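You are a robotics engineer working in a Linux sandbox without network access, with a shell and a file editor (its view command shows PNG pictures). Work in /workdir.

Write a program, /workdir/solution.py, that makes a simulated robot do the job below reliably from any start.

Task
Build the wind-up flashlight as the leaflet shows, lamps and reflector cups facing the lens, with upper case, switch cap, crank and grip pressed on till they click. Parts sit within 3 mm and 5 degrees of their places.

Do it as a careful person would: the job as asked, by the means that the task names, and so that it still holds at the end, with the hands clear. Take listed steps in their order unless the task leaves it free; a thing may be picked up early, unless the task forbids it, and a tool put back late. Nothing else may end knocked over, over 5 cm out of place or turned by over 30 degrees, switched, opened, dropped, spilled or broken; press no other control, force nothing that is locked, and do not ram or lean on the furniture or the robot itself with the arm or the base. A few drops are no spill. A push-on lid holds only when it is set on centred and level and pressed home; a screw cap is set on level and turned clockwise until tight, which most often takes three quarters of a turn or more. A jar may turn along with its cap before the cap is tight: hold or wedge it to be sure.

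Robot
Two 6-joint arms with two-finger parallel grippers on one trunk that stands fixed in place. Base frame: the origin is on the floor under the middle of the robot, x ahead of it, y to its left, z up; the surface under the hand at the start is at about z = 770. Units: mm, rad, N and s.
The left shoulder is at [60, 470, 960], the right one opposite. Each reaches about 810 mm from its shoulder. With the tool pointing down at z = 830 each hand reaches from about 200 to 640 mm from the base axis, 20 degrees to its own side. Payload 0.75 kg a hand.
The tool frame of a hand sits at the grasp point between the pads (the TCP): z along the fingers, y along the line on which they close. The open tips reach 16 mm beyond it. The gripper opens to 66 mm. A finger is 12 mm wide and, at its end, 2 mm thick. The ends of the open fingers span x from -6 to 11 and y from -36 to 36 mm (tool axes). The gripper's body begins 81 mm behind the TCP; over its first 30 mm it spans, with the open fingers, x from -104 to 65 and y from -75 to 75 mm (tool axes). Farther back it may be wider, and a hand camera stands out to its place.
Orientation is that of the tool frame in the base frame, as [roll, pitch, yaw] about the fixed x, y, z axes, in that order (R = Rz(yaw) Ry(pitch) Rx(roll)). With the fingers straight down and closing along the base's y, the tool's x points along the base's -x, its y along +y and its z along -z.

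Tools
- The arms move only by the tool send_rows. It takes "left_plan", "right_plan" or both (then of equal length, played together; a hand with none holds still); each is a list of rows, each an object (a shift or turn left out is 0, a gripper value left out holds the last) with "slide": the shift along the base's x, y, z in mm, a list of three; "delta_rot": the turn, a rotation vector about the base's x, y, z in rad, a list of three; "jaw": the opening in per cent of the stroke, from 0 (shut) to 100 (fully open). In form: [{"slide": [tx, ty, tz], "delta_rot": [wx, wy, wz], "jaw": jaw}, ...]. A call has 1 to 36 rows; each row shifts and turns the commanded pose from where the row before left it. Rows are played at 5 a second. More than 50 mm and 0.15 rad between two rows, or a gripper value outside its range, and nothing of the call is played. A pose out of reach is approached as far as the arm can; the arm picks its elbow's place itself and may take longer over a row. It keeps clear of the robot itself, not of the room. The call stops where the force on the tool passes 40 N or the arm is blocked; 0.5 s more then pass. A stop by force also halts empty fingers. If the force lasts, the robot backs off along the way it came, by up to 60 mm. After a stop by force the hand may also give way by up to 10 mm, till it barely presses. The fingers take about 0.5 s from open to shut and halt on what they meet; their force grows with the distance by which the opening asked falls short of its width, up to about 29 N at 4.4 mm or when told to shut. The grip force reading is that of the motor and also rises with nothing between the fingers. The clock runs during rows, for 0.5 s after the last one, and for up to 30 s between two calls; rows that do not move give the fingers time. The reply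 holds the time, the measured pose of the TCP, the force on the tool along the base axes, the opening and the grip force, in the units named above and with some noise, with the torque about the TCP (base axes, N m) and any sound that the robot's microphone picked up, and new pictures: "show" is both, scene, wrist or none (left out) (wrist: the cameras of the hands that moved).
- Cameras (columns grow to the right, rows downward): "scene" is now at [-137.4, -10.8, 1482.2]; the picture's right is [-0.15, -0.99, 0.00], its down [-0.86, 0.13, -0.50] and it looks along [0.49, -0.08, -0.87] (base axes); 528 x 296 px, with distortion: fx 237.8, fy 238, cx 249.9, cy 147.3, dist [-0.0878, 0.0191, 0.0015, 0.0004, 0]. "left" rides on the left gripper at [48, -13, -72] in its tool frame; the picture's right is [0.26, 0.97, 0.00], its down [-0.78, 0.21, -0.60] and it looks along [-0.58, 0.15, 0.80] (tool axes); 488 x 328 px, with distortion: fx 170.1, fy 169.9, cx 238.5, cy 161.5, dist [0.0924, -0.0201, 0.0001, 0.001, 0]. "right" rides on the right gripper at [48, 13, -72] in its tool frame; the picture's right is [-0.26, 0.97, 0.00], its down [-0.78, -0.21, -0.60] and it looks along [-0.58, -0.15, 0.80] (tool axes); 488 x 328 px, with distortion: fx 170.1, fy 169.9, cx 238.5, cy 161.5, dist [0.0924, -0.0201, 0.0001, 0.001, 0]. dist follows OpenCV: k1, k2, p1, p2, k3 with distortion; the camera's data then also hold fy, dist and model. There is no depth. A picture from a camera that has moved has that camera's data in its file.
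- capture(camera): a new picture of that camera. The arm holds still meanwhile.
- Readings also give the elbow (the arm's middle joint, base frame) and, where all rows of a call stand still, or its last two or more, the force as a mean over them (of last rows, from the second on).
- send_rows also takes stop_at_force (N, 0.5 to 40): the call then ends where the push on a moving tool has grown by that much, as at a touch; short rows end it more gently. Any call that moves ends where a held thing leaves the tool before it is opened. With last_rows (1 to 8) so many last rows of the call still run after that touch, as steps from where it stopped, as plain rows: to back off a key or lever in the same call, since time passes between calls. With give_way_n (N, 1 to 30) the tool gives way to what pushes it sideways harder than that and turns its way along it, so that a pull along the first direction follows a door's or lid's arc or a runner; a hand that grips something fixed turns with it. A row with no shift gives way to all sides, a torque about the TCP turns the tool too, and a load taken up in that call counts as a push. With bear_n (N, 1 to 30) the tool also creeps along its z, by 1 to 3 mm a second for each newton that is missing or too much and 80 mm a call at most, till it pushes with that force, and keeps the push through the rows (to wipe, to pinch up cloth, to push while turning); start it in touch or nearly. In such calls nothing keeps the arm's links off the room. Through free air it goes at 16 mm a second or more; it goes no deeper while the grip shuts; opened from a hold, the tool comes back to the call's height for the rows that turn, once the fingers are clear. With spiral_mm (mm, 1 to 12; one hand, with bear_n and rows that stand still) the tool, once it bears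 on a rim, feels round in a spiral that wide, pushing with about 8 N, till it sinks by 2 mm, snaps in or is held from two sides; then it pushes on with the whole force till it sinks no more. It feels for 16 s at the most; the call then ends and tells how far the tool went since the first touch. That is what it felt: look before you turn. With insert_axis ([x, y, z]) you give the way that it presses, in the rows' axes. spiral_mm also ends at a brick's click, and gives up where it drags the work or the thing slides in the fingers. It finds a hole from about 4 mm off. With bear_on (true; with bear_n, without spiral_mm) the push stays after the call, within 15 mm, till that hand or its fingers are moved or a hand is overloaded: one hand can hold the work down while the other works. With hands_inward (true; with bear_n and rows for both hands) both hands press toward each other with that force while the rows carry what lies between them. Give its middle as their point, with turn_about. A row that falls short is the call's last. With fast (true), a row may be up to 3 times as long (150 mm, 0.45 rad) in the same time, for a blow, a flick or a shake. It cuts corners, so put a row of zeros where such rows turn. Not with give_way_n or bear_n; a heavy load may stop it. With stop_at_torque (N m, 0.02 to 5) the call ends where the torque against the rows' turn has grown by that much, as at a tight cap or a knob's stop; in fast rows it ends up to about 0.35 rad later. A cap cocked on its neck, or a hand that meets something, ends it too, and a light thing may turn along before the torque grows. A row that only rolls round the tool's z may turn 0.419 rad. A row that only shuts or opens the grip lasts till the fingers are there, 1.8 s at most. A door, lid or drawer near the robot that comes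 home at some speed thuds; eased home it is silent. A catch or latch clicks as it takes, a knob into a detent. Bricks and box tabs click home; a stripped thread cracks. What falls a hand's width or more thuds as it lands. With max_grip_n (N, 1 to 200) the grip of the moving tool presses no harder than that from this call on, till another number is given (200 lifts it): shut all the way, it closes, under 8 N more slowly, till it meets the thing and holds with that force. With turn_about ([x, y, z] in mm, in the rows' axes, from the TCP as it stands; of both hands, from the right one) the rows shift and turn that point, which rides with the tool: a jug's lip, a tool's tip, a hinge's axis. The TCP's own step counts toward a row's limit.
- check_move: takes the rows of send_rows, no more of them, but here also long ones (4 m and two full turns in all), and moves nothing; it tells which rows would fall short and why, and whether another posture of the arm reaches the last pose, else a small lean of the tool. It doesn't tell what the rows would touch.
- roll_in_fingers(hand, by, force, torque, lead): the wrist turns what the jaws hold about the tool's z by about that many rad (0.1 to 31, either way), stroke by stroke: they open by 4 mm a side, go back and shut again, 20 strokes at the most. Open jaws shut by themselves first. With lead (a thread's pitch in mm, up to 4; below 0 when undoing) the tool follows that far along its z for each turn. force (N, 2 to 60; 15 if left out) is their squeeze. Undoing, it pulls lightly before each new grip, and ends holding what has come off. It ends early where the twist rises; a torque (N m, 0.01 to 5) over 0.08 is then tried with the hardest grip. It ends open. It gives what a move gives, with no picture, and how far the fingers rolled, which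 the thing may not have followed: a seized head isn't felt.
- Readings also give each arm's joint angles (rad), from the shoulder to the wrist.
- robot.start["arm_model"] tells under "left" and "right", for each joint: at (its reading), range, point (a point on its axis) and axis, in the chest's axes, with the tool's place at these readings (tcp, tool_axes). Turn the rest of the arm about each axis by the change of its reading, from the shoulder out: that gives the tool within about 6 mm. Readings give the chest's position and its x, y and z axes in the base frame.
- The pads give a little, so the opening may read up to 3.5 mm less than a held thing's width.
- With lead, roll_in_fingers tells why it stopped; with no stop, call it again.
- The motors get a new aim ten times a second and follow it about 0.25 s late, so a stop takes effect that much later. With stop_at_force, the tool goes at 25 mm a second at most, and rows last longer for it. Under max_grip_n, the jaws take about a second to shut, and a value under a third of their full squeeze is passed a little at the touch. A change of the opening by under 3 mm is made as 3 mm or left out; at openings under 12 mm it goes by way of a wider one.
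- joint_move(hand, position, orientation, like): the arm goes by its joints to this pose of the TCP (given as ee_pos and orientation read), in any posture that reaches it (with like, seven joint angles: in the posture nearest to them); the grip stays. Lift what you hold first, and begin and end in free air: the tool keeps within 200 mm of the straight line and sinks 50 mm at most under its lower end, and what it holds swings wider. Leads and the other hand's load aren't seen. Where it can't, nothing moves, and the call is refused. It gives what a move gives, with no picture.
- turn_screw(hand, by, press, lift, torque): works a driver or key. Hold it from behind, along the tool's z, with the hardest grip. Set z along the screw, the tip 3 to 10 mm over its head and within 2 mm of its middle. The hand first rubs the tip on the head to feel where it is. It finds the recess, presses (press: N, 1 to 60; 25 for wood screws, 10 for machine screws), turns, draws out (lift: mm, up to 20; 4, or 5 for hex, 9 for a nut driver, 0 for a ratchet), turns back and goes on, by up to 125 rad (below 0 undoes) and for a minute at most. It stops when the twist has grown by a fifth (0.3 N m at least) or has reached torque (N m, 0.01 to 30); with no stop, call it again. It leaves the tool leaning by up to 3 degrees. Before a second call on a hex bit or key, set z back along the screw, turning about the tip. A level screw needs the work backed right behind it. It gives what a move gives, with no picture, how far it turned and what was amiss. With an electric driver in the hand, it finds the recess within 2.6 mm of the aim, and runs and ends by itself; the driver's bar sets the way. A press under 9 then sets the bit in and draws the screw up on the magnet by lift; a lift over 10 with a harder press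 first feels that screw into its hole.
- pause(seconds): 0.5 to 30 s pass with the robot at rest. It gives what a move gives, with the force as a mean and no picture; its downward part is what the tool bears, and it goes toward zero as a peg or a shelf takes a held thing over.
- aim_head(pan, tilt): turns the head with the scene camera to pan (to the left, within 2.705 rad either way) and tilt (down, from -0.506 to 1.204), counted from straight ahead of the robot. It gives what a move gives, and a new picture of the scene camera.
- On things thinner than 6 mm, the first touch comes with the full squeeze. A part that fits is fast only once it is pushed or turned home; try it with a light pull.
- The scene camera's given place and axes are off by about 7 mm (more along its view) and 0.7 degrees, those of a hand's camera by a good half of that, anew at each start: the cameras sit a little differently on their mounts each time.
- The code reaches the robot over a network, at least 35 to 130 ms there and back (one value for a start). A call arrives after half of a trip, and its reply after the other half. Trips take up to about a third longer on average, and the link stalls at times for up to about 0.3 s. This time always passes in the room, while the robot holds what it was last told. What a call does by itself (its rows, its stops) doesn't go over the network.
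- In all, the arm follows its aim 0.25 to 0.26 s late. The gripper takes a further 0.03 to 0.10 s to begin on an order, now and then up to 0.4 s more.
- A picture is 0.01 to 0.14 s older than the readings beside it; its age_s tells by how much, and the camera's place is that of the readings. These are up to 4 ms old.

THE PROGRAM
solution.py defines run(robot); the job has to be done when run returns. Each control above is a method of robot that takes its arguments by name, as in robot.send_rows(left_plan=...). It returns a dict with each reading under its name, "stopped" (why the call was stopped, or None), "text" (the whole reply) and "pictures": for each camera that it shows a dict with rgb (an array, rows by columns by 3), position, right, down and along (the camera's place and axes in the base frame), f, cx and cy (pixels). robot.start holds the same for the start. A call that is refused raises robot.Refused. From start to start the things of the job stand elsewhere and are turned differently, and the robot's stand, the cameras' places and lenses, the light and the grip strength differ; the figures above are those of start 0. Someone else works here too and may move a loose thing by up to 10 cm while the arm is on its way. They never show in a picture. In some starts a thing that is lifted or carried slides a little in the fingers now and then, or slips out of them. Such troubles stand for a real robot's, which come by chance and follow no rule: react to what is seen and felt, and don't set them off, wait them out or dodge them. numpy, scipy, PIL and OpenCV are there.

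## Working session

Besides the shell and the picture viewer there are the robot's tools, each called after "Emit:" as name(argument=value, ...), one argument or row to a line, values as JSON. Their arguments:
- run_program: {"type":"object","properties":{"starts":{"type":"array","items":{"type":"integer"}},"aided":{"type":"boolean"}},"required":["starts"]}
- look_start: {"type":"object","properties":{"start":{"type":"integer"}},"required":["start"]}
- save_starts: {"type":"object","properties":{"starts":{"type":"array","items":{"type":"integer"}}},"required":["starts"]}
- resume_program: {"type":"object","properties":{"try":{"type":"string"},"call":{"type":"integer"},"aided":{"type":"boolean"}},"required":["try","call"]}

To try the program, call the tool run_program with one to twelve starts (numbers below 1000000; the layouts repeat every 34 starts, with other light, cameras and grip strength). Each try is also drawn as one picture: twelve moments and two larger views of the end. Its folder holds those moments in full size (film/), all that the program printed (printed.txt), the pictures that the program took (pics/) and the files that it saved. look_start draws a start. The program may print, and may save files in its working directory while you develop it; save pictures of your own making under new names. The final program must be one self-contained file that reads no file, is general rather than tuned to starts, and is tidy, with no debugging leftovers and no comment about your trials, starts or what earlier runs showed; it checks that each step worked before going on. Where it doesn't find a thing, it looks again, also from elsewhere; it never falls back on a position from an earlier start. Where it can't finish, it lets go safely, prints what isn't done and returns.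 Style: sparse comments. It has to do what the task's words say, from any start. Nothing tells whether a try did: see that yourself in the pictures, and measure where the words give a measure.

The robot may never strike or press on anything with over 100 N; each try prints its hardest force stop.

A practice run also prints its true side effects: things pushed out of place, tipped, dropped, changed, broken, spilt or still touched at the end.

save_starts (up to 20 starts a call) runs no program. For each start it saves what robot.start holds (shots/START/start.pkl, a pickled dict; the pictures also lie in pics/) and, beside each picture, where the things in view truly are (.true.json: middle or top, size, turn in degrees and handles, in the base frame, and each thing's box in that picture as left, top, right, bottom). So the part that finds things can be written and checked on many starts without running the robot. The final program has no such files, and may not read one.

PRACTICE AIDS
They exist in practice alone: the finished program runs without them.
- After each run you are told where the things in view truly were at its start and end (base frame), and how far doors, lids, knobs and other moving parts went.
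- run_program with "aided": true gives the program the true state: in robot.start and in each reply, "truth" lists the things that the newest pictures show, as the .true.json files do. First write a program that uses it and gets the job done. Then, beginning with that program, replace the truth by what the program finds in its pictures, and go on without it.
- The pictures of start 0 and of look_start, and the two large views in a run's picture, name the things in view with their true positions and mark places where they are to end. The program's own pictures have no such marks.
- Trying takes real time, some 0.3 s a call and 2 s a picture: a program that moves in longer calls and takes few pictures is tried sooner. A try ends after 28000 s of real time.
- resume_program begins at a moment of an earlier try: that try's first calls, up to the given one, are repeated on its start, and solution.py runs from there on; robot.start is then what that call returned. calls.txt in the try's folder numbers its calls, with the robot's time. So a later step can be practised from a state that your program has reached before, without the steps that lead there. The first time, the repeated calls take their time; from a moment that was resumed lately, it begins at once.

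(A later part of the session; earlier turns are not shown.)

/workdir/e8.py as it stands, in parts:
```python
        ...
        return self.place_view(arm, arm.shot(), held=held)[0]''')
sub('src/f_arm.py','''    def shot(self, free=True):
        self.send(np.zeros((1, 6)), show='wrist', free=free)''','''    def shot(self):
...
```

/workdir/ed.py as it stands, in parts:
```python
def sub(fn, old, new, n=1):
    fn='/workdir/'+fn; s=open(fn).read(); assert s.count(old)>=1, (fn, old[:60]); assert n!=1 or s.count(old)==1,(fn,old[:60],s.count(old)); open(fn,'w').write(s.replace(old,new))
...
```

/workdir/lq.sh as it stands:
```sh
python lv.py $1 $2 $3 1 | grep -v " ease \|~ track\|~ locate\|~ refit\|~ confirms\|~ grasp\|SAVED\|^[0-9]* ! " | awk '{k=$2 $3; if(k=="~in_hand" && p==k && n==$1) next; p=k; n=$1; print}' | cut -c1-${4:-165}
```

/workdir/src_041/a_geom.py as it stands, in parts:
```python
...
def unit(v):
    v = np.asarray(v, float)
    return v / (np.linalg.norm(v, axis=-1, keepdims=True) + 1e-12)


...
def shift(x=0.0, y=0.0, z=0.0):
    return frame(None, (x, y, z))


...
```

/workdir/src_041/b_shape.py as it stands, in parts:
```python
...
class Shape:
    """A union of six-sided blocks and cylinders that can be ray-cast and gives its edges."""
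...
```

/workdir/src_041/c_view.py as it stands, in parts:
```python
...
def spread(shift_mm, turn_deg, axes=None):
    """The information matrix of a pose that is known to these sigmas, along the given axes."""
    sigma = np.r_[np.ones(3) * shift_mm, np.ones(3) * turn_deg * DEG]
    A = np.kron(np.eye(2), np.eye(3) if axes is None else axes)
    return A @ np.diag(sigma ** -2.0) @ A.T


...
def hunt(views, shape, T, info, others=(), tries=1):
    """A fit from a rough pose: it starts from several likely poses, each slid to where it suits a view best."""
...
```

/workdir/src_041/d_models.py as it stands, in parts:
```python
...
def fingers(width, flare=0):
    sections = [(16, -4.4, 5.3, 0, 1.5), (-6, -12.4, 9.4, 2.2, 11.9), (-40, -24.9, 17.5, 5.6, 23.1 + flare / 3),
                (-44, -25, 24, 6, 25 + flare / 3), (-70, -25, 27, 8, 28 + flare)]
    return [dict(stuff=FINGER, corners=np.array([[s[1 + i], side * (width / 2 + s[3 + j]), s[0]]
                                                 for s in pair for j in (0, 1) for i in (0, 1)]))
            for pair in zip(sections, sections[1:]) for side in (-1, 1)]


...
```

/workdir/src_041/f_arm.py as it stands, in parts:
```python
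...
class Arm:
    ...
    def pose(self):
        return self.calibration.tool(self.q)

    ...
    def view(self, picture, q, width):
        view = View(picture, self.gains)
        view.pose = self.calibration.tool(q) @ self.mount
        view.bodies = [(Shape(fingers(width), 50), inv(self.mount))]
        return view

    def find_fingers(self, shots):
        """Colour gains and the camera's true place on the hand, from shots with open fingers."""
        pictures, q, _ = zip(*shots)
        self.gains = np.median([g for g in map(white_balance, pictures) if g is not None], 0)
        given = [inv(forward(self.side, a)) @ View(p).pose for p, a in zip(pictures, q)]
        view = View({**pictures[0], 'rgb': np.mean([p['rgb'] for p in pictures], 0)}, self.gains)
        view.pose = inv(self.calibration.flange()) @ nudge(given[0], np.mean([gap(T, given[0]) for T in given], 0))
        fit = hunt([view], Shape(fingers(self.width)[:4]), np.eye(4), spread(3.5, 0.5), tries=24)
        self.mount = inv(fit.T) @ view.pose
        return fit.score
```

```bash
cd /workdir; python - <<'E'
from ed import *
sub('src/f_arm.py',"""        fit = hunt([view], Shape(fingers(self.width)[:4]), np.eye(4), spread(3.5, 0.5), tries=24)
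""","""        ends, along = Shape(fingers(self.width)[:4]), unit(PAD - view.pose[:3, 3])
        fit = max((hunt([view], ends, shift(*along * depth), spread(4, 0.5), tries=12) for depth in range(-21, 22, 3)),
                  key=lambda fit: fit.score)
""")
sub('src/f_arm.py',"""        return fit.score""","")
E
cat ed.py; tail -5 src/f_arm.py; sh lq.sh 041_103 1259 1345 | head -40
```

```text
def sub(fn, old, new, n=1):
    fn='/workdir/'+fn; s=open(fn).read(); assert s.count(old)>=1, (fn, old[:60]); assert n!=1 or s.count(old)==1,(fn,old[:60],s.count(old)); open(fn,'w').write(s.replace(old,new))
def between(fn, a, b, new):
    fn='/workdir/'+fn; s=open(fn).read(); i=s.index(a); j=s.index(b,i+1) if b else len(s); open(fn,'w').write(s[:i]+new+s[j:])
        ends, along = Shape(fingers(self.width)[:4]), unit(PAD - view.pose[:3, 3])
        fit = max((hunt([view], ends, shift(*along * depth), spread(4, 0.5), tries=12) for depth in range(-21, 22, 3)),
                  key=lambda fit: fit.score)
        self.mount = inv(fit.T) @ view.pose

1259 < track True crank@43.2,1.1,53.2 t1 TRUE 43.0,2.0,54.0 t2 mis 0.7,-1.2,1.3
1259 ==== DONE crank@43.2,1.1,53.2 t1 TRUE 43.0,2.0,54.0 t2 mis 0.7,-1.2,1.3
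1259 ==== BUILD grip robot time 2134 real 2726 cpu 206 MB 341
1264 ~ inspect grip sup 0.24/0.18 n120 at 56.2,75.9,0.2 t0.4  TRUE 56.0,76.0,0.0 t0
1264 ~ right_way_round grip sup 0.24/0.18 n121 at 56.0,75.6,0.3 t0 margin 1.02
1264 PRINT grip: the place cannot be seen
1268 ~ inspect grip sup 0.23/0.18 n120 at 56.3,75.9,0.1 t0.3  TRUE 56.0,76.0,0.0 t0
1268 ~ right_way_round grip sup 0.25/0.18 n121 at 56.3,75.8,0.2 t0 margin 1.13
1268 PRINT grip: the place cannot be seen
1272 ~ inspect grip sup 0.23/0.18 n121 at 56.2,75.8,0.2 t0.4  TRUE 56.0,76.0,0.0 t0
1272 ~ right_way_round grip sup 0.24/0.18 n121 at 56.1,75.6,0.3 t0 margin 1.11
1272 PRINT grip: the place cannot be seen
1276 ~ inspect grip sup 0.24/0.18 n121 at 56.3,75.8,0.1 t0.3  TRUE 56.0,76.0,0.0 t0
1276 ~ right_way_round grip sup 0.24/0.18 n103 at 55.6,74.9,-0.1 t180 margin 1.01
1276 PRINT grip: the place cannot be seen
1280 ~ inspect grip sup 0.23/0.18 n122 at 56.2,76.0,0.0 t0.5  TRUE 56.0,76.0,0.0 t0
1280 ~ right_way_round grip sup 0.24/0.18 n122 at 56.1,75.9,0.1 t1 margin 1.17
1280 < inspect True grip@56.1,75.9,0.1 t1 TRUE 56.0,76.0,0.0 t0
1280 > grasp right grip@56.1,75.9,0.1 t1 T(6.9,0.0,23.0 l30) 14.60 0.00
1289 r lower 55.2,76.9,9.6 z 9.6|2 7.2|0 6.4|2 2.1|2 1.5|2 > 54.2,77.3 w21.1
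1297 r grip 54.8,78.3,1.3 z 1.3|2 > 54.8,78.3 w13.7
1303 ~ in_hand grip sup 0.08/0.18 n29 at 72.0,-0.8,94.4 t1.6  TRUE 71.0,-2.0,93.0 t4
1305 ~ in_hand grip sup 0.14/0.18 n30 at 68.5,4.2,81.9 t1.5  TRUE 68.0,4.0,80.0 t5
1305 > descend right -7.5,-0.0,22.9 71.1,2.0,55.0 0.00
1308 r lower 71.4,6.2,75.1 z 75.1|2 75.0|3 71.5|-0 68.6|1 67.5|5 67.7|3 67.0|4 66.6|6 > 72.9,9.6 w13.7
1315 < descend True
1316 r push 73.4,11.5,65.8 z 65.8|9 64.6|13 64.1|13 64.9|6 > 73.8,11.7 w13.7 heard: snap
1319 < push True
1323 r grip 73.8,11.3,65.1 z 65.1|-0 > 73.8,11.3 w17.8
1334 < track True grip@70.7,6.1,64.2 t3 TRUE 70.0,7.0,64.0 t4 mis 0.6,0.1,1.6
1334 ==== DONE grip@70.7,6.1,64.2 t3 TRUE 70.0,7.0,64.0 t4 mis 0.6,0.1,1.6
1334 > rest_crank
1341 ~ rest_crank crank sup 0.36/0.24 n615 at 43.0,3.7,52.8 t2.8  TRUE 43.0,4.0,54.0 t4
1341 PRINT The flashlight is built.
1341 > withdraw
```

```bash
cd /workdir; sh lq.sh 041_119 715 1080 140 | grep -v "inspect\|right_way\|< track" | head -75
```

```text
715 ==== DONE upper case@1.0,0.5,33.5 t0 TRUE 1.0,2.0,33.0 t0 mis 0.1,0.5,0.4
715 ==== BUILD switch cap robot time 1426 real 1678 cpu 198 MB 345
723 > grasp right switch cap@250.9,1.6,4.4 t0 T(-4.6,0.0,19.7 l23) . 0.00
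730 r lower 250.3,2.0,7.6 z 7.6|1 3.8|2 > 251.9,2.1 w20.1
735 r grip 249.3,3.8,11.7 z 11.7|1 > 249.3,3.8 w0.0
735 PRINT switch cap: the switch cap is not in the fingers as it should be
736 r grip 249.4,3.6,11.4 z 11.4|1 11.4|2 > 250.5,4.0 w21.1
755 > grasp right switch cap@159.5,57.0,-1.1 t85 T(11.8,0.0,14.4 l67) . 4.00
761 r lower 161.2,60.9,5.3 z 5.3|1 4.7|1 1.9|2 -0.1|2 -2.5|1 > 161.5,60.5 w17.5
769 r grip 162.8,62.3,-1.5 z -1.5|0 > 162.8,62.3 w0.0
769 PRINT switch cap: the switch cap is not in the fingers as it should be
770 r grip 162.8,62.1,-1.7 z -1.7|-0 -2.0|0 > 163.1,61.9 w21.1
782 > make_room switch cap@155.9,59.8,-2.0 t90
789 > survey
828 > take_stock .
828 < take_stock -
843 > grasp right grip@138.9,69.4,-1.9 t90 T(-0.4,13.0,9.0 l90) 18.00 0.00
849 r lower 138.6,70.7,4.0 z 4.0|0 2.0|2 0.8|2 -2.0|1 -4.2|1 > 138.2,69.9 w23.8
854 r grip 138.6,70.3,-4.5 z -4.5|2 > 138.6,70.3 w19.5
857 > put_down right T(226.8,-85.5,7.3 l90)
859 ~ in_hand grip sup 0.10/0.18 n50 at 217.4,-92.1,26.5 t89.6
861 ~ in_hand grip sup 0.14/0.18 n52 at 220.8,-88.4,17.6 t90.2
862 r lower 219.2,-90.7,11.3 z 11.3|2 9.5|2 6.4|2 4.8|4 > 219.8,-90.5 w19.5
866 r grip 219.5,-90.6,3.7 z 3.7|2 > 219.5,-90.6 w25.7
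877 > grasp right switch cap@156.2,59.6,-2.1 t90 T(-12.8,0.0,11.1 l82) . 0.00
884 r lower 158.3,63.2,3.6 z 3.6|0 1.7|1 0.0|1 -2.7|0 -3.4|1 -4.1|7 > 157.6,63.7 w19.8
895 r grip 158.3,64.2,-0.4 z -0.4|2 > 158.3,64.2 w0.0
895 PRINT switch cap: the switch cap is not in the fingers as it should be
896 r grip 158.4,64.1,-0.8 z -0.8|1 -1.4|1 > 159.2,63.6 w21.1
908 > grasp right switch cap@149.3,61.4,-2.2 t90 T(-13.0,0.0,9.5 l90) . 0.00
915 r lower 151.2,66.5,4.4 z 4.4|1 4.4|0 2.6|1 -1.1|1 -3.2|6 -3.2|9 > 152.0,64.9 w20.8
924 r grip 151.6,66.9,-0.8 z -0.8|7 > 151.6,66.9 w0.0
924 PRINT switch cap: the switch cap is not in the fingers as it should be
925 r grip 151.6,66.9,-0.9 z -0.9|6 > 151.6,66.9 w0.0
930 r grip 153.6,65.1,-2.2 z -2.2|2 > 153.6,65.1 w21.1
941 > grasp right switch cap@145.1,64.7,-2.1 t90 T(-0.4,13.0,4.5 l90) . 0.00
947 r lower 144.5,65.1,6.0 z 6.0|1 3.4|1 0.8|2 -0.7|1 -2.6|0 -6.0|1 > 144.8,64.7 w14.9
954 r grip 143.9,65.6,-4.6 z -4.6|0 > 143.9,65.6 w8.2
957 > put_down right T(52.0,-116.5,7.0 l90)
959 ~ in_hand switch cap sup 0.37/0.15 n21 at 51.4,-123.1,26.4 t89.8  TRUE 53.0,-120.0,27.0 t88
961 ~ in_hand switch cap sup 0.46/0.15 n22 at 53.1,-121.0,15.9 t89.8  TRUE 54.0,-118.0,16.0 t88
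962 r lower 52.4,-120.8,10.8 z 10.8|2 7.6|2 5.5|1 4.0|2 3.3|4 > 51.4,-120.4 w8.2
967 r grip 52.7,-122.0,-1.4 z -1.4|-1 > 52.7,-122.0 w15.2
984 > grasp left switch cap@52.4,-119.1,7.2 t90 T(-13.0,0.0,3.9 l90) . 0.00
993 l lower 52.2,-120.5,12.1 z 12.1|-1 10.4|0 7.4|1 6.9|2 4.1|2 > 53.0,-119.4 w20.5
999 l grip 52.5,-119.9,3.7 z 3.7|3 > 52.5,-119.9 w12.9
1002 > put_down left T(-223.2,-114.9,7.0 l90)
1004 ~ in_hand switch cap sup 0.24/0.15 n68 at -223.7,-111.9,30.3 t90.5  TRUE -223.0,-111.0,30.0 t90
1006 ~ in_hand switch cap sup 0.25/0.15 n68 at -221.6,-111.6,17.6 t90.3  TRUE -221.0,-111.0,17.0 t90
1007 l lower -221.7,-112.2,11.0 z 11.0|2 8.8|1 6.5|1 3.9|3 3.8|9 > -221.2,-112.6 w12.9
1013 l grip -221.2,-112.5,3.9 z 3.9|-1 > -221.2,-112.5 w20.8
1024 > grasp left switch cap@-220.7,-111.7,7.1 t90 T(-10.0,0.0,17.3 l53) . 0.00
1031 l lower -220.5,-110.2,13.3 z 13.3|-0 12.0|1 8.5|2 6.6|2 5.3|4 > -219.8,-109.1 w20.5
1036 l grip -219.4,-109.4,5.3 z 5.3|6 > -219.4,-109.4 w12.9
1041 ~ in_hand switch cap sup 0.11/0.15 n41 at 55.1,-1.8,77.0 t0.2  TRUE 55.0,-1.0,77.0 t2
1043 ~ in_hand switch cap sup 0.14/0.15 n41 at 51.9,1.2,59.2 t0.2  TRUE 52.0,2.0,60.0 t4
1043 > descend left 7.6,0.0,18.7 52.3,0.7,39.4 -0.00
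1050 l lower 52.9,2.9,52.2 z 52.2|2 51.7|4 48.8|0 48.9|4 48.8|4 48.2|8 > 53.1,2.9 w12.9
1055 < descend True
1056 l push 53.2,2.9,48.1 z 48.1|7 46.9|14 48.7|1 > 53.6,4.8 w12.9 heard: snap
1058 < push True
1059 l grip 52.7,4.6,48.8 z 48.8|0 > 52.7,4.6 w16.8
1069 ==== DONE switch cap@52.8,0.5,44.3 t0 TRUE 53.0,2.0,45.0 t0 mis 0.1,0.2,0.1
1069 ==== BUILD crank robot time 2227 real 2403 cpu 297 MB 371
1077 > grasp left crank@135.0,-127.3,8.0 t89 T(-52.5,12.1,28.6 l53) 4.00 0.00
```

```bash
cd /workdir; ls; wc -l src/*.py
```

```text
__pycache__
bench.pkl
boot.py
calib_bench.py
calib_bench2.py
calib_case.py
calib_finger.py
calib_parts.py
case_cal.pkl
crops.py
dev.py
e1.py
e2.py
e3.py
e4.py
e5.py
e6.py
e7.py
e8.py
e9.py
ed.py
findcase.py
fingers.pkl
kin.py
kinfit.py
layouts.json
lib0.py
lint.py
lq.sh
lv.py
mat.py
mont.py
off.py
pics
pm.py
rig.py
runs
shots
solution.py
src
src_032
src_035b
src_041
src_ctx6
src_old
start0
t1.py
t10.py
t11.py
t12.py
t13.py
t14.py
t15.py
t16.py
t17.py
t18.py
t19.py
t2.py
t20.py
t21.py
t22.py
t23.py
t24.py
t25.py
t26.py
t27.py
t28.py
t29.py
t3.py
t30.py
t31.py
t32.py
t33.py
t34.py
t35.py
t36.py
t37.py
t38.py
t39.py
t4.py
t40.py
t41.py
t42.py
t43.py
t44.py
t45.py
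t46.py
t47.py
t48.py
t49.py
t5.py
t50.py
t51.py
t52.py
t53.py
t54.py
t55.py
t56.py
t57.py
t58.py
t59.py
t6.py
t60.py
t61.py
t62.py
t63.py
t7.py
t8.py
t8b.py
t9.py
tab.py
up.py
v
views.pkl
xp.py
    84 src/a_geom.py
   126 src/b_shape.py
   292 src/c_view.py
   181 src/d_models.py
   128 src/e_kinematics.py
   234 src/f_arm.py
   264 src/g_plan.py
   244 src/h_search.py
   658 src/i_job.py
  2211 total
[ctx8] started Dec31 01:48. i_job rewritten (untested at start). harness = rig.py (logs to log.txt, ovN.png, sK.pkl)
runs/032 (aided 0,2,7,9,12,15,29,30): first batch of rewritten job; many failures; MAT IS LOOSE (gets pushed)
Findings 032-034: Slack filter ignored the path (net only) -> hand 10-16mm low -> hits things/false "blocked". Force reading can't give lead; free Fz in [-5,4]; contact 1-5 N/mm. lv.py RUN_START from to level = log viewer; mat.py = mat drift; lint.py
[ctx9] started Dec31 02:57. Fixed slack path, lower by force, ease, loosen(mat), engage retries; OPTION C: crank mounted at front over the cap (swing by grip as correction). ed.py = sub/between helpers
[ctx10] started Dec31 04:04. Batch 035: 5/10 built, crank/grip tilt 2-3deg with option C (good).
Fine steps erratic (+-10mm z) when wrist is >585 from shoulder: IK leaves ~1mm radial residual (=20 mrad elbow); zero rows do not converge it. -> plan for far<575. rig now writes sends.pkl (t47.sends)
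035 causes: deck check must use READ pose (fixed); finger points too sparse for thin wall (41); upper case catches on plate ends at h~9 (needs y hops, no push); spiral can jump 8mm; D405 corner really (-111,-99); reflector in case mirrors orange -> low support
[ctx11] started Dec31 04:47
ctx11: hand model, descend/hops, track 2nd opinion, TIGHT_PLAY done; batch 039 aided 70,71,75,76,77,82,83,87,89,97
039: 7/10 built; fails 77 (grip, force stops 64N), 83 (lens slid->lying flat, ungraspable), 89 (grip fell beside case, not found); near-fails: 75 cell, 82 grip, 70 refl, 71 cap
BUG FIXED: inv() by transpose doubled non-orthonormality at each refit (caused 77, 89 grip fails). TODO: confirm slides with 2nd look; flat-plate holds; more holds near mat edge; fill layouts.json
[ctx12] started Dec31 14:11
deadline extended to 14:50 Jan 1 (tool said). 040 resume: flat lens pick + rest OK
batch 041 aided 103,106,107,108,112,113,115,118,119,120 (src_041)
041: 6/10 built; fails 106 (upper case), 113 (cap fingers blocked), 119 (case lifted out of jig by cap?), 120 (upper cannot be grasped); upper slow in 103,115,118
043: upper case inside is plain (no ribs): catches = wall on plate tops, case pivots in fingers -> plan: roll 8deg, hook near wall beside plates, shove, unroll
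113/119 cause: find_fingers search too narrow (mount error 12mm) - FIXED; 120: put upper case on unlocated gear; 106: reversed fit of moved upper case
```

```bash
cd /workdir; sed -n 1,420p src/i_job.py
```

```text
# ---------------------------------------------------------------- keeping track of the bench

class Missing(Exception):
    """Something that cannot be found; the job ends."""


class Part:
    """felt: the hand has just left it where it is thought to be; dislike: extra costs of grasps already tried."""

    def __init__(self, name, kind, host=None, place=I4):
        self.name, self.kind, self.host, self.place = name, kind, host, place
        self.pose, self.built, self.snapped, self.felt = None, False, False, False
        self.dislike = np.zeros((2, len(kind.grasps)))

    @property
    def centre(self):
        return apply(self.pose, self.kind.middle)

    @property
    def seat(self):
        T = self.host.pose @ self.place
        return frame(self.place[:3, :3], T[:3, 3]) if self.host.kind.spins else T

    def misplacement(self):
        """How far the part is beside its seat and above it, and by how many degrees it is turned."""
        D = inv(self.seat) @ self.pose @ self.kind.turns
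        off, axes = apply(D[0], self.kind.middle) - self.kind.middle, [2] if self.kind.spins else [0, 1, 2]
        return norm(off[:2]), off[2], np.arccos(np.clip(D[:, axes, axes].min(1).max(), -1, 1)) / DEG

    def sits(self, leniency=1.0):
        """The pictures tell the tilt of a small part only roughly, but one that is perched on its seat is well off."""
        beside, above, turned = self.misplacement()
        return np.hypot(beside, above) < 2.3 * leniency and turned < (3.5 + 70 / self.kind.radius) * leniency

    def is_engaged(self):
        beside, above, turned = self.misplacement()
        return beside < 5 and above < self.kind.entry - 1 and turned < 16

    def is_on_case(self):
        return self.pose is not None and (np.abs(self.centre[:2]) < [78, 30]).all()


def kit():
    """The parts by name, as far as the leaflet and the fixtures tell where they are."""
    parts = {'lower case': Part('lower case', LOWER_CASE)}
    for name, kind, host, place in STEPS:
        parts[name] = Part(name, kind, parts[host], place)
    for name, x in zip(('lower case', 'lamp board', 'lens'), (0, *HOLDERS)):
        parts[name].pose = shift(x)
    return parts


# Where each arm looks on its side of the bench, and from which direction.
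SURVEY = [(30, -30, (0, -0.5, 1)), (20, 0, (0.7, 0, 1)), (60, 0, (-0.4, -0.5, 1)), (60, -130, (0.3, 0.3, 1)),
          (200, -130, (0, -0.3, 1)), (310, -110, (-0.3, 0, 1)), (290, 20, (0, -0.4, 1)), (230, 65, (-0.2, -0.3, 1)),
          (150, 30, (0.4, -0.3, 1))]


class Workshop:
    """The robot at its bench: it keeps track of the arms, the cameras and the parts."""

    def __init__(self, robot):
        self.robot, self.kit = robot, kit()
        self.arms = [Arm(robot, name) for name in ('left', 'right')]
        self.parts = [self.kit[step[0]] for step in STEPS]
        self.active, self.views, self.random = None, [], np.random.default_rng(0)

    def bodies(self, *but):
        return [(p.kind.shape, p.pose) for p in self.parts if p.pose is not None and p not in but]

    def scenery(self, *but):
        return [(FIXTURES if self.kit['lower case'] in but else BENCH, I4), (TABLE_TOP, I4)] + self.bodies(*but)

    def terrain(self, *but):
        return Terrain([(BENCH, I4)] + self.bodies(*but))

    def go(self, arm, T, jaw, terrain, load=np.zeros((0, 3)), spare=0):
        points = np.vstack([finger_points(max(arm.width, jaw or 0))[::7], BODY, load])
        for _ in range(2):
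            arm.travel(T, lambda S: terrain.lift(shift(z=-spare) @ S, points) if terrain else 0, jaw)
            if norm(gap(T, arm.pose) * [1, 1, 1, 200, 200, 200]) < 30:
                return
        raise Trouble(f'the {arm.name} arm does not get there')

    def park(self, arm):
        T = arm.calibration.room @ frame(DOWN, (300, -430 * arm.side, 1000))
        self.go(arm, T, 66, self.terrain() if arm.calibration.room is not I4 else None)

    def use(self, arm):
        if self.active not in (None, arm):
            self.park(self.active)
        self.active = arm

    def find_bench(self):
        for arm in self.arms:
            self.park(arm)
        for pan, tilt in (0, 1.0), (0, 0.85), (0.25, 0.95), (-0.25, 0.95):
            bench = bench_in(self.robot.aim_head(pan=pan, tilt=tilt)['pictures']['scene'])
            if bench is not None:
                for arm in self.arms:
                    arm.calibration.room = inv(bench)
                return
        raise Missing('the lower case was not found')

    def loosen(self, mm):
        for arm in self.arms:
            arm.calibration.loosen(mm)

    def place_view(self, arm, shot, tries=2, learn=True, held=()):
        """The view of a shot, placed by the bench that it shows, and how well that fits; it also calibrates the arm."""
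        origin = np.zeros(3)
        T, doubt = arm.calibration.expect(shot[1], origin)
        view = arm.view(*shot)
        view.bodies += [(shape, inv(arm.mount) @ H) for shape, H in held]
        others = self.scenery()[1:]
        fit = hunt([view], BENCH, I4, inv(doubt), others, tries)
        if learn and fit.score < 0.35:
            pushed = np.diag([1, 1, 0, 0, 0, MAT_LEVER ** -2]) * 7 ** 2
            wide = hunt([view], BENCH, I4, inv(doubt + pushed), others, 8)
            if wide.score > max(1.2 * fit.score + 0.03, 0.27):
                fit = wide
                self.loosen(7)
        if fit.score > 0.15:
            view.pose = inv(fit.T) @ view.pose
            if learn:
                arm.calibration.learn(shot[1], origin, inv(fit.T) @ T, inv(fit.info))
        return view, fit.score

    def look(self, arm, held=()):
        return self.place_view(arm, arm.shot(), held=held)[0]

    def survey_shots(self, arm, vary=0.0):
        self.use(arm)
        terrain, shots, mirror = self.terrain(), [], np.array([arm.side, 1, 1])
        for x, y, wish in SURVEY:
            target, wish = np.array([[x, y, 0], wish]) * mirror + self.random.normal(size=(2, 3)) * [[20, 20, 0], [0.3, 0.3, 0]] * vary
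            T = lookout(arm, terrain, target, 205, wish, 60)[0]
            if T is not None:
                with suppress(Trouble):
                    self.go(arm, T, 66, terrain, spare=45)
                    shots.append(arm.shot())
        return shots

    def calibrate(self, arm):
        """Surveys the arm's side of the bench and learns the arm's errors from it; returns the views."""
        blank = arm.calibration
        for vary in 0, 1, 1:
            shots, results = self.survey_shots(arm, vary), []
            arm.find_fingers(shots)
            for first in range(3):
                arm.calibration = deepcopy(blank)
                order = shots[first:3] + shots[:first] + shots[3:]
                scores = [self.place_view(arm, shot, (32, 12, 8, 4)[min(k, 3)])[1] for k, shot in enumerate(order)]
                results.append((np.mean(scores[:4]), arm.calibration))
                if results[-1][0] > 0.36:
                    break
            score, arm.calibration = max(results, key=lambda r: r[0])
            if score > 0.2:
                return [self.place_view(arm, shot, learn=False)[0] for shot in shots]
            arm.calibration = blank
        raise Missing(f'the {arm.name} camera does not find the bench')

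    def survey(self):
        return [self.place_view(arm, shot)[0] for arm in self.arms for shot in self.survey_shots(arm, 1)]

    def take_stock(self, views):
        """Checks where the loose parts are thought to be, and looks for those that are not there."""
        loose = [self.kit[name] for name in EASIEST_TO_TELL if not self.kit[name].built]
        for part in loose:
            nearest = [] if part.pose is None else nearest_views(views, part.centre, 3)
            if nearest and self.fit(part, nearest, 2, 3).support < 0.55 * part.kind.plain:
                part.pose = None
        for part in loose:
            if part.pose is None:
                fit = find(part.kind, views, self.bodies())
                part.pose = fit and fit.T

    def close_views(self, centre, bearings=(0, 100, -100, 180, 50, -50), distance=140):
        """Three views of a place from different sides."""
        terrain, views, eyes = self.terrain(), [], []
        first = self.active if abs(centre[0]) < 80 else self.arms[int(centre[0] > 0)]
        for arm in sorted(self.arms, key=lambda arm: arm is not first):
            home = unit((apply(arm.calibration.room, shoulder(arm.side)) - centre) * [1, 1, 0])
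            for bearing in bearings:
                T = lookout(arm, terrain, centre, distance, rot(EZ * bearing * DEG) @ home * 0.75 + EZ, 25)[0]
                if T is None or any(norm((T @ arm.mount)[:3, 3] - eye) < 40 for eye in eyes):
                    continue
                self.use(arm)
                eyes.append((T @ arm.mount)[:3, 3])
                with suppress(Trouble):
                    self.go(arm, T, 66, terrain)
                    views.append(self.look(arm))
                if len(views) == 3:
                    break
            if len(views) > 1:
                self.views = views
                return views
        raise Trouble('the place cannot be seen')

    def more_views(self, centre):
        return self.close_views(centre, (50, -50, 140, -140, 0), 112)

    def fit(self, part, views, mm, degrees, tries=1):
        """A fit of a part near where it is thought to be."""
        info = about(spread(mm, degrees), part.pose[:3, :3] @ part.kind.middle)
        return hunt(views, part.kind.shape, part.pose, info, self.scenery(part), tries)

    def refit_host(self, part, views):
        """The case is loose in its jig and takes along what is built into it; the crank has play of its own."""
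        lower, upper, crank = (self.kit[name] for name in ('lower case', 'upper case', 'crank'))
        case = upper if upper.snapped else lower
        level = frame(rot(EZ * heading(case.pose)), (*case.pose[:2, 3], case.place[2, 3]))
        fit = hunt(views, case.kind.shape, level, spread([0.6, 0.6, 0.25], [0.3, 0.3, 0.6]), self.scenery(case))
        if fit.support > 0.4 * case.kind.plain:
            moved = fit.T @ inv(case.pose)
            for other in self.kit.values():
                if other.built or other in (lower, case):
                    other.pose = moved @ other.pose
        if part.host is crank:
            fit = hunt(views, CRANK.shape, crank.pose, spread([0.6, 0.6, 0.4], [1.5, 1.5, 4]), self.scenery(crank), 4)
            if fit.support > 0.4 * CRANK.plain:
                crank.pose = fit.T

    def track(self, part, views, least=0.5):
        """Fits a part that is on the case; whether it shows."""
        self.refit_host(part, views)
        plain = part.kind.plain
        best, fit = self.fit(part, views, [0.8, 0.8, 1.5], 2.5, 2), self.fit(part, views, [3, 3, 4], 10, 16)
        if fit.support > max(1.25 * best.support + 0.02, 0.55 * plain):
            best = fit
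        if best.support < 0.62 * plain and not part.built and not part.snapped:
            fit = self.fit(part, views, [8, 5, 6], 25, 96)
            others = [(BENCH, I4)] + self.bodies(*(p for p in self.parts if not p.built))
            if fit.support > max(1.5 * best.support, 0.55 * plain) and not intrudes(part.kind, fit.T, others, 2.5):
                best = fit
        if best.support > least * plain:
            part.pose = best.T
        return best.support > least * plain

    def inspect(self, part, centre, least=1.0):
        """Looks at a place from near by; whether the part rests there."""
        kind, views = part.kind, self.close_views(centre)
        rivals = [p for p in self.parts if not p.built and p.pose is not None and norm(p.centre - centre) < 12]
        others = self.scenery(part, *rivals)
        fit = locate(kind, views, centre, others, 4)
        if part.pose is not None:
            fit = max(fit, polish(kind, views, self.fit(part, views, [2, 2, 1], 3), others, 3), key=merit)
            if part.felt and norm(apply(fit.T, kind.middle) - part.centre) < 6:
                least = 0.6
        if not convinces(kind, fit, least) or intrudes(kind, fit.T, self.bodies(*(p for p in self.parts if not p.built))):
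            return False
        if kind.wrong is not None:
            fit, margin = right_way_round(kind, views, fit.T, others)
            if margin < 1.15:
                views = views + self.more_views(apply(fit.T, kind.middle))
                fit = right_way_round(kind, views, fit.T, others)[0]
        for rival in rivals:
            rival.pose = None
        part.pose = fit.T
        return True

    def seek(self, part):
        """Finds a part, looking ever more widely; someone may have moved it."""
        if part.is_on_case():
            views = self.close_views(part.centre)
            if self.track(part, views) or self.track(part, views + self.more_views(part.centre), 0.28 if part.felt else 0.45):
                return
        if part.pose is not None:
            if self.inspect(part, part.centre):
                return
            part.pose, part.felt = None, False
            fit = find(part.kind, self.views, self.bodies())
            if fit and self.inspect(part, apply(fit.T, part.kind.middle)):
                return
        for least in 1.0, 0.85, 0.75:
            views, tried = self.survey(), []
            self.take_stock(views)
            spots = [] if part.pose is None else [part.centre]
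            spots += candidates(part.kind, views, self.bodies(part))[:3]
            spots += candidates(part.kind, views, self.bodies(*(p for p in self.parts if not p.built)))[:4]
            del views
            for spot in spots:
                if all(norm(spot - other) > 12 for other in tried):
                    tried.append(spot)
                    if self.inspect(part, spot, least):
                        return
                    part.pose = None
        raise Missing(f'the {part.name} was not found')


# ---------------------------------------------------------------- handling the parts

class Builder(Workshop):
    """held: the part in the active hand, its pose there and the width by which it is held."""
    held = None

    def hover(self, arm, T, tolerance=0.9):
        """Goes straight to a pose and sees to it that the tool is turned as asked."""
        arm.line(T)
        for _ in range(3):
            if norm(gap(T, arm.pose)[3:]) > tolerance * DEG:
                arm.line(T)

    def check_hold(self, arm):
        part, _, width = self.held
        if not max(0.7, width - 4.5) < arm.width < width + 2.2:
            raise Trouble(f'the {part.name} is not in the fingers as it should be')

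    def grasp(self, arm, part, G, width, graze=0):
        """Brings the fingers round a part by sight and shuts them."""
        kind, play = part.kind, TIGHT_PLAY if graze else PICK_PLAY
        overlap = np.clip(apply(part.pose, kind.shape.points)[:, 2].max() - apply(part.pose @ G, PAD)[2], 4, 12)
        self.use(arm)
        self.go(arm, shift(z=overlap + 26) @ part.pose @ G, np.clip(width + play, 4 + play, 66), self.terrain())
        for mm in 0.8, 0.4:
            fit = self.fit(part, [self.look(arm)], [mm, mm, 0.3], [1, 1, 0.5 + mm])
            if fit.count > 25 and fit.support < 0.35 * kind.plain:
                raise Trouble(f'the {part.name} is no longer there')
            part.pose = fit.T
            if mm > 0.5:
                self.hover(arm, shift(z=overlap + 9) @ part.pose @ G)
        goal = apply(part.pose @ G, PAD)
        arm.settle(PAD, goal + EZ * (overlap + 2), 0.8, 4)
        to_ground = np.ptp(apply(part.pose, kind.shape.points)[:, 2]) < 6
        if arm.lower(PAD, goal, -2.5 if to_ground else 0.8) > 2.5 + 0.6 * graze:
            raise Trouble('the fingers are blocked')
        arm.ease()
        arm.settle(PAD, np.r_[goal[:2], apply(arm.pose, PAD)[2]] if to_ground else goal, 0.5, 3)
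        miss = gap(inv(arm.pose) @ part.pose @ G @ shift(*PAD), shift(*PAD))
        arm.grip(0)
        self.held = part, nudge(shift(*PAD), miss * [1, 0, 1, 0, 1, 0]) @ shift(*-PAD) @ inv(G), width
        self.check_hold(arm)

    def convey(self, arm, T):
        part, H, _ = self.held
        self.go(arm, T, None, self.terrain(), apply(H, part.kind.shape.points[::5]))

    def hand_view(self, arm):
        part, H, _ = self.held
        view = self.look(arm, [(part.kind.shape, H)])
        view.bodies.pop()
        view.pose = arm.pose @ arm.mount
        return view

    def fit_held(self, arm, view, H, wide=False):
        """A fit of the held part near the pose H in the hand, and its weight as evidence."""
        part, tool = self.held[0], arm.pose
        mm, degrees, tries = ([3, 0.4, 3], [1.5, 10, 3], 16) if wide else ([0.5, 0.25, 0.4], [0.7, 1.7, 0.7], 1)
        info = about(spread(mm, degrees, tool[:3, :3]), tool[:3, :3] @ (PAD - H[:3, 3]))
        fit = hunt([view], part.kind.shape, tool @ H, info, self.scenery(part), tries)
        return inv(tool) @ fit.T, (fit.support - 0.02 * wide) * fit.count ** 0.6

    def confirms(self, arm, H, rival):
        """Whether the held part also seems to sit at H rather than at a rival pose against another background."""
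        start = arm.pose
        places = np.array([shift(x, y, 25) @ start for x, y in ((0, -50), (-45, -25), (45, -25), (-50, 0), (50, 0), (0, 0))])
        self.convey(arm, places[(strain(arm, places) + 0.5 * np.arange(len(places))).argmin()])
        view = self.hand_view(arm)
        weights = [self.fit_held(arm, view, S)[1] for S in (H, rival)]
        self.convey(arm, shift(z=14) @ start)
        self.hover(arm, start, 0.7)
        return weights[0] > 1.25 * weights[1]

    def in_hand(self, arm, host=False):
        """Looks how the part sits in the fingers, and with host where its seat is; returns how far it has slid."""
        part, H, width = self.held

        def distance(S):
            return np.abs(apply(S, part.kind.shape.points) - apply(H, part.kind.shape.points)).max()

        self.check_hold(arm)
        view = self.hand_view(arm)
        (now, weight), (slid, slid_weight) = (self.fit_held(arm, view, H, wide) for wide in (False, True))
        if slid_weight > 1.55 * weight and (distance(slid) < 2.5 or self.confirms(arm, slid, now)):
            now = slid
        self.held = part, now, width
        if host:
            view.bodies.append((part.kind.shape, inv(arm.mount) @ now))
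            self.refit_host(part, [view])
        return distance(now)

    def carry(self, arm, T, options, offset, play, host=False):
        """Brings the held part to an offset from the pose T, or from a better one of options if it slides in the fingers."""
        part, H, width = self.held
        near, far = shift(*offset), shift(*offset + 14 * EZ)
        self.convey(arm, far @ T @ inv(H))
        for looks in range(5):
            before = part.seat if host else I4
            slid = self.in_hand(arm, host)
            H, moved = self.held[1], (part.seat if host else I4) @ inv(before)
            T, options = moved @ T, [(moved @ S, cost) for S, cost in options]
            if slid < 1.5 and looks:
                return T
            if slid > 2:
                T = best_place(arm, part.kind, H, options, self.terrain(), width + play)
                if T is None:
                    break
                if norm(gap(T @ inv(H), arm.pose)[3:]) > 12 * DEG:
                    self.convey(arm, far @ T @ inv(H))
            self.hover(arm, near @ T @ inv(H), 0.7)
        raise Trouble(f'the {part.name} has slid in the fingers')

    def let_go(self, arm, play):
        part, H, width = self.held
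        if arm.width > 0.7:
            part.pose = arm.pose @ H
        arm.ease()
        arm.grip(min(max(width, arm.width) + play + 0.5, 66))
        self.held = None
        self.loosen(1.0)
        arm.rise(18)

    def put_down(self, arm, T):
        T = self.carry(arm, T, [(shift(z=z) @ T, z) for z in (0, 2, 4)], 10 * EZ, PICK_PLAY)
        arm.lower(PAD, apply(T @ inv(self.held[1]), PAD), -0.3)
        self.held[0].felt = True
        self.let_go(arm, PICK_PLAY)
```

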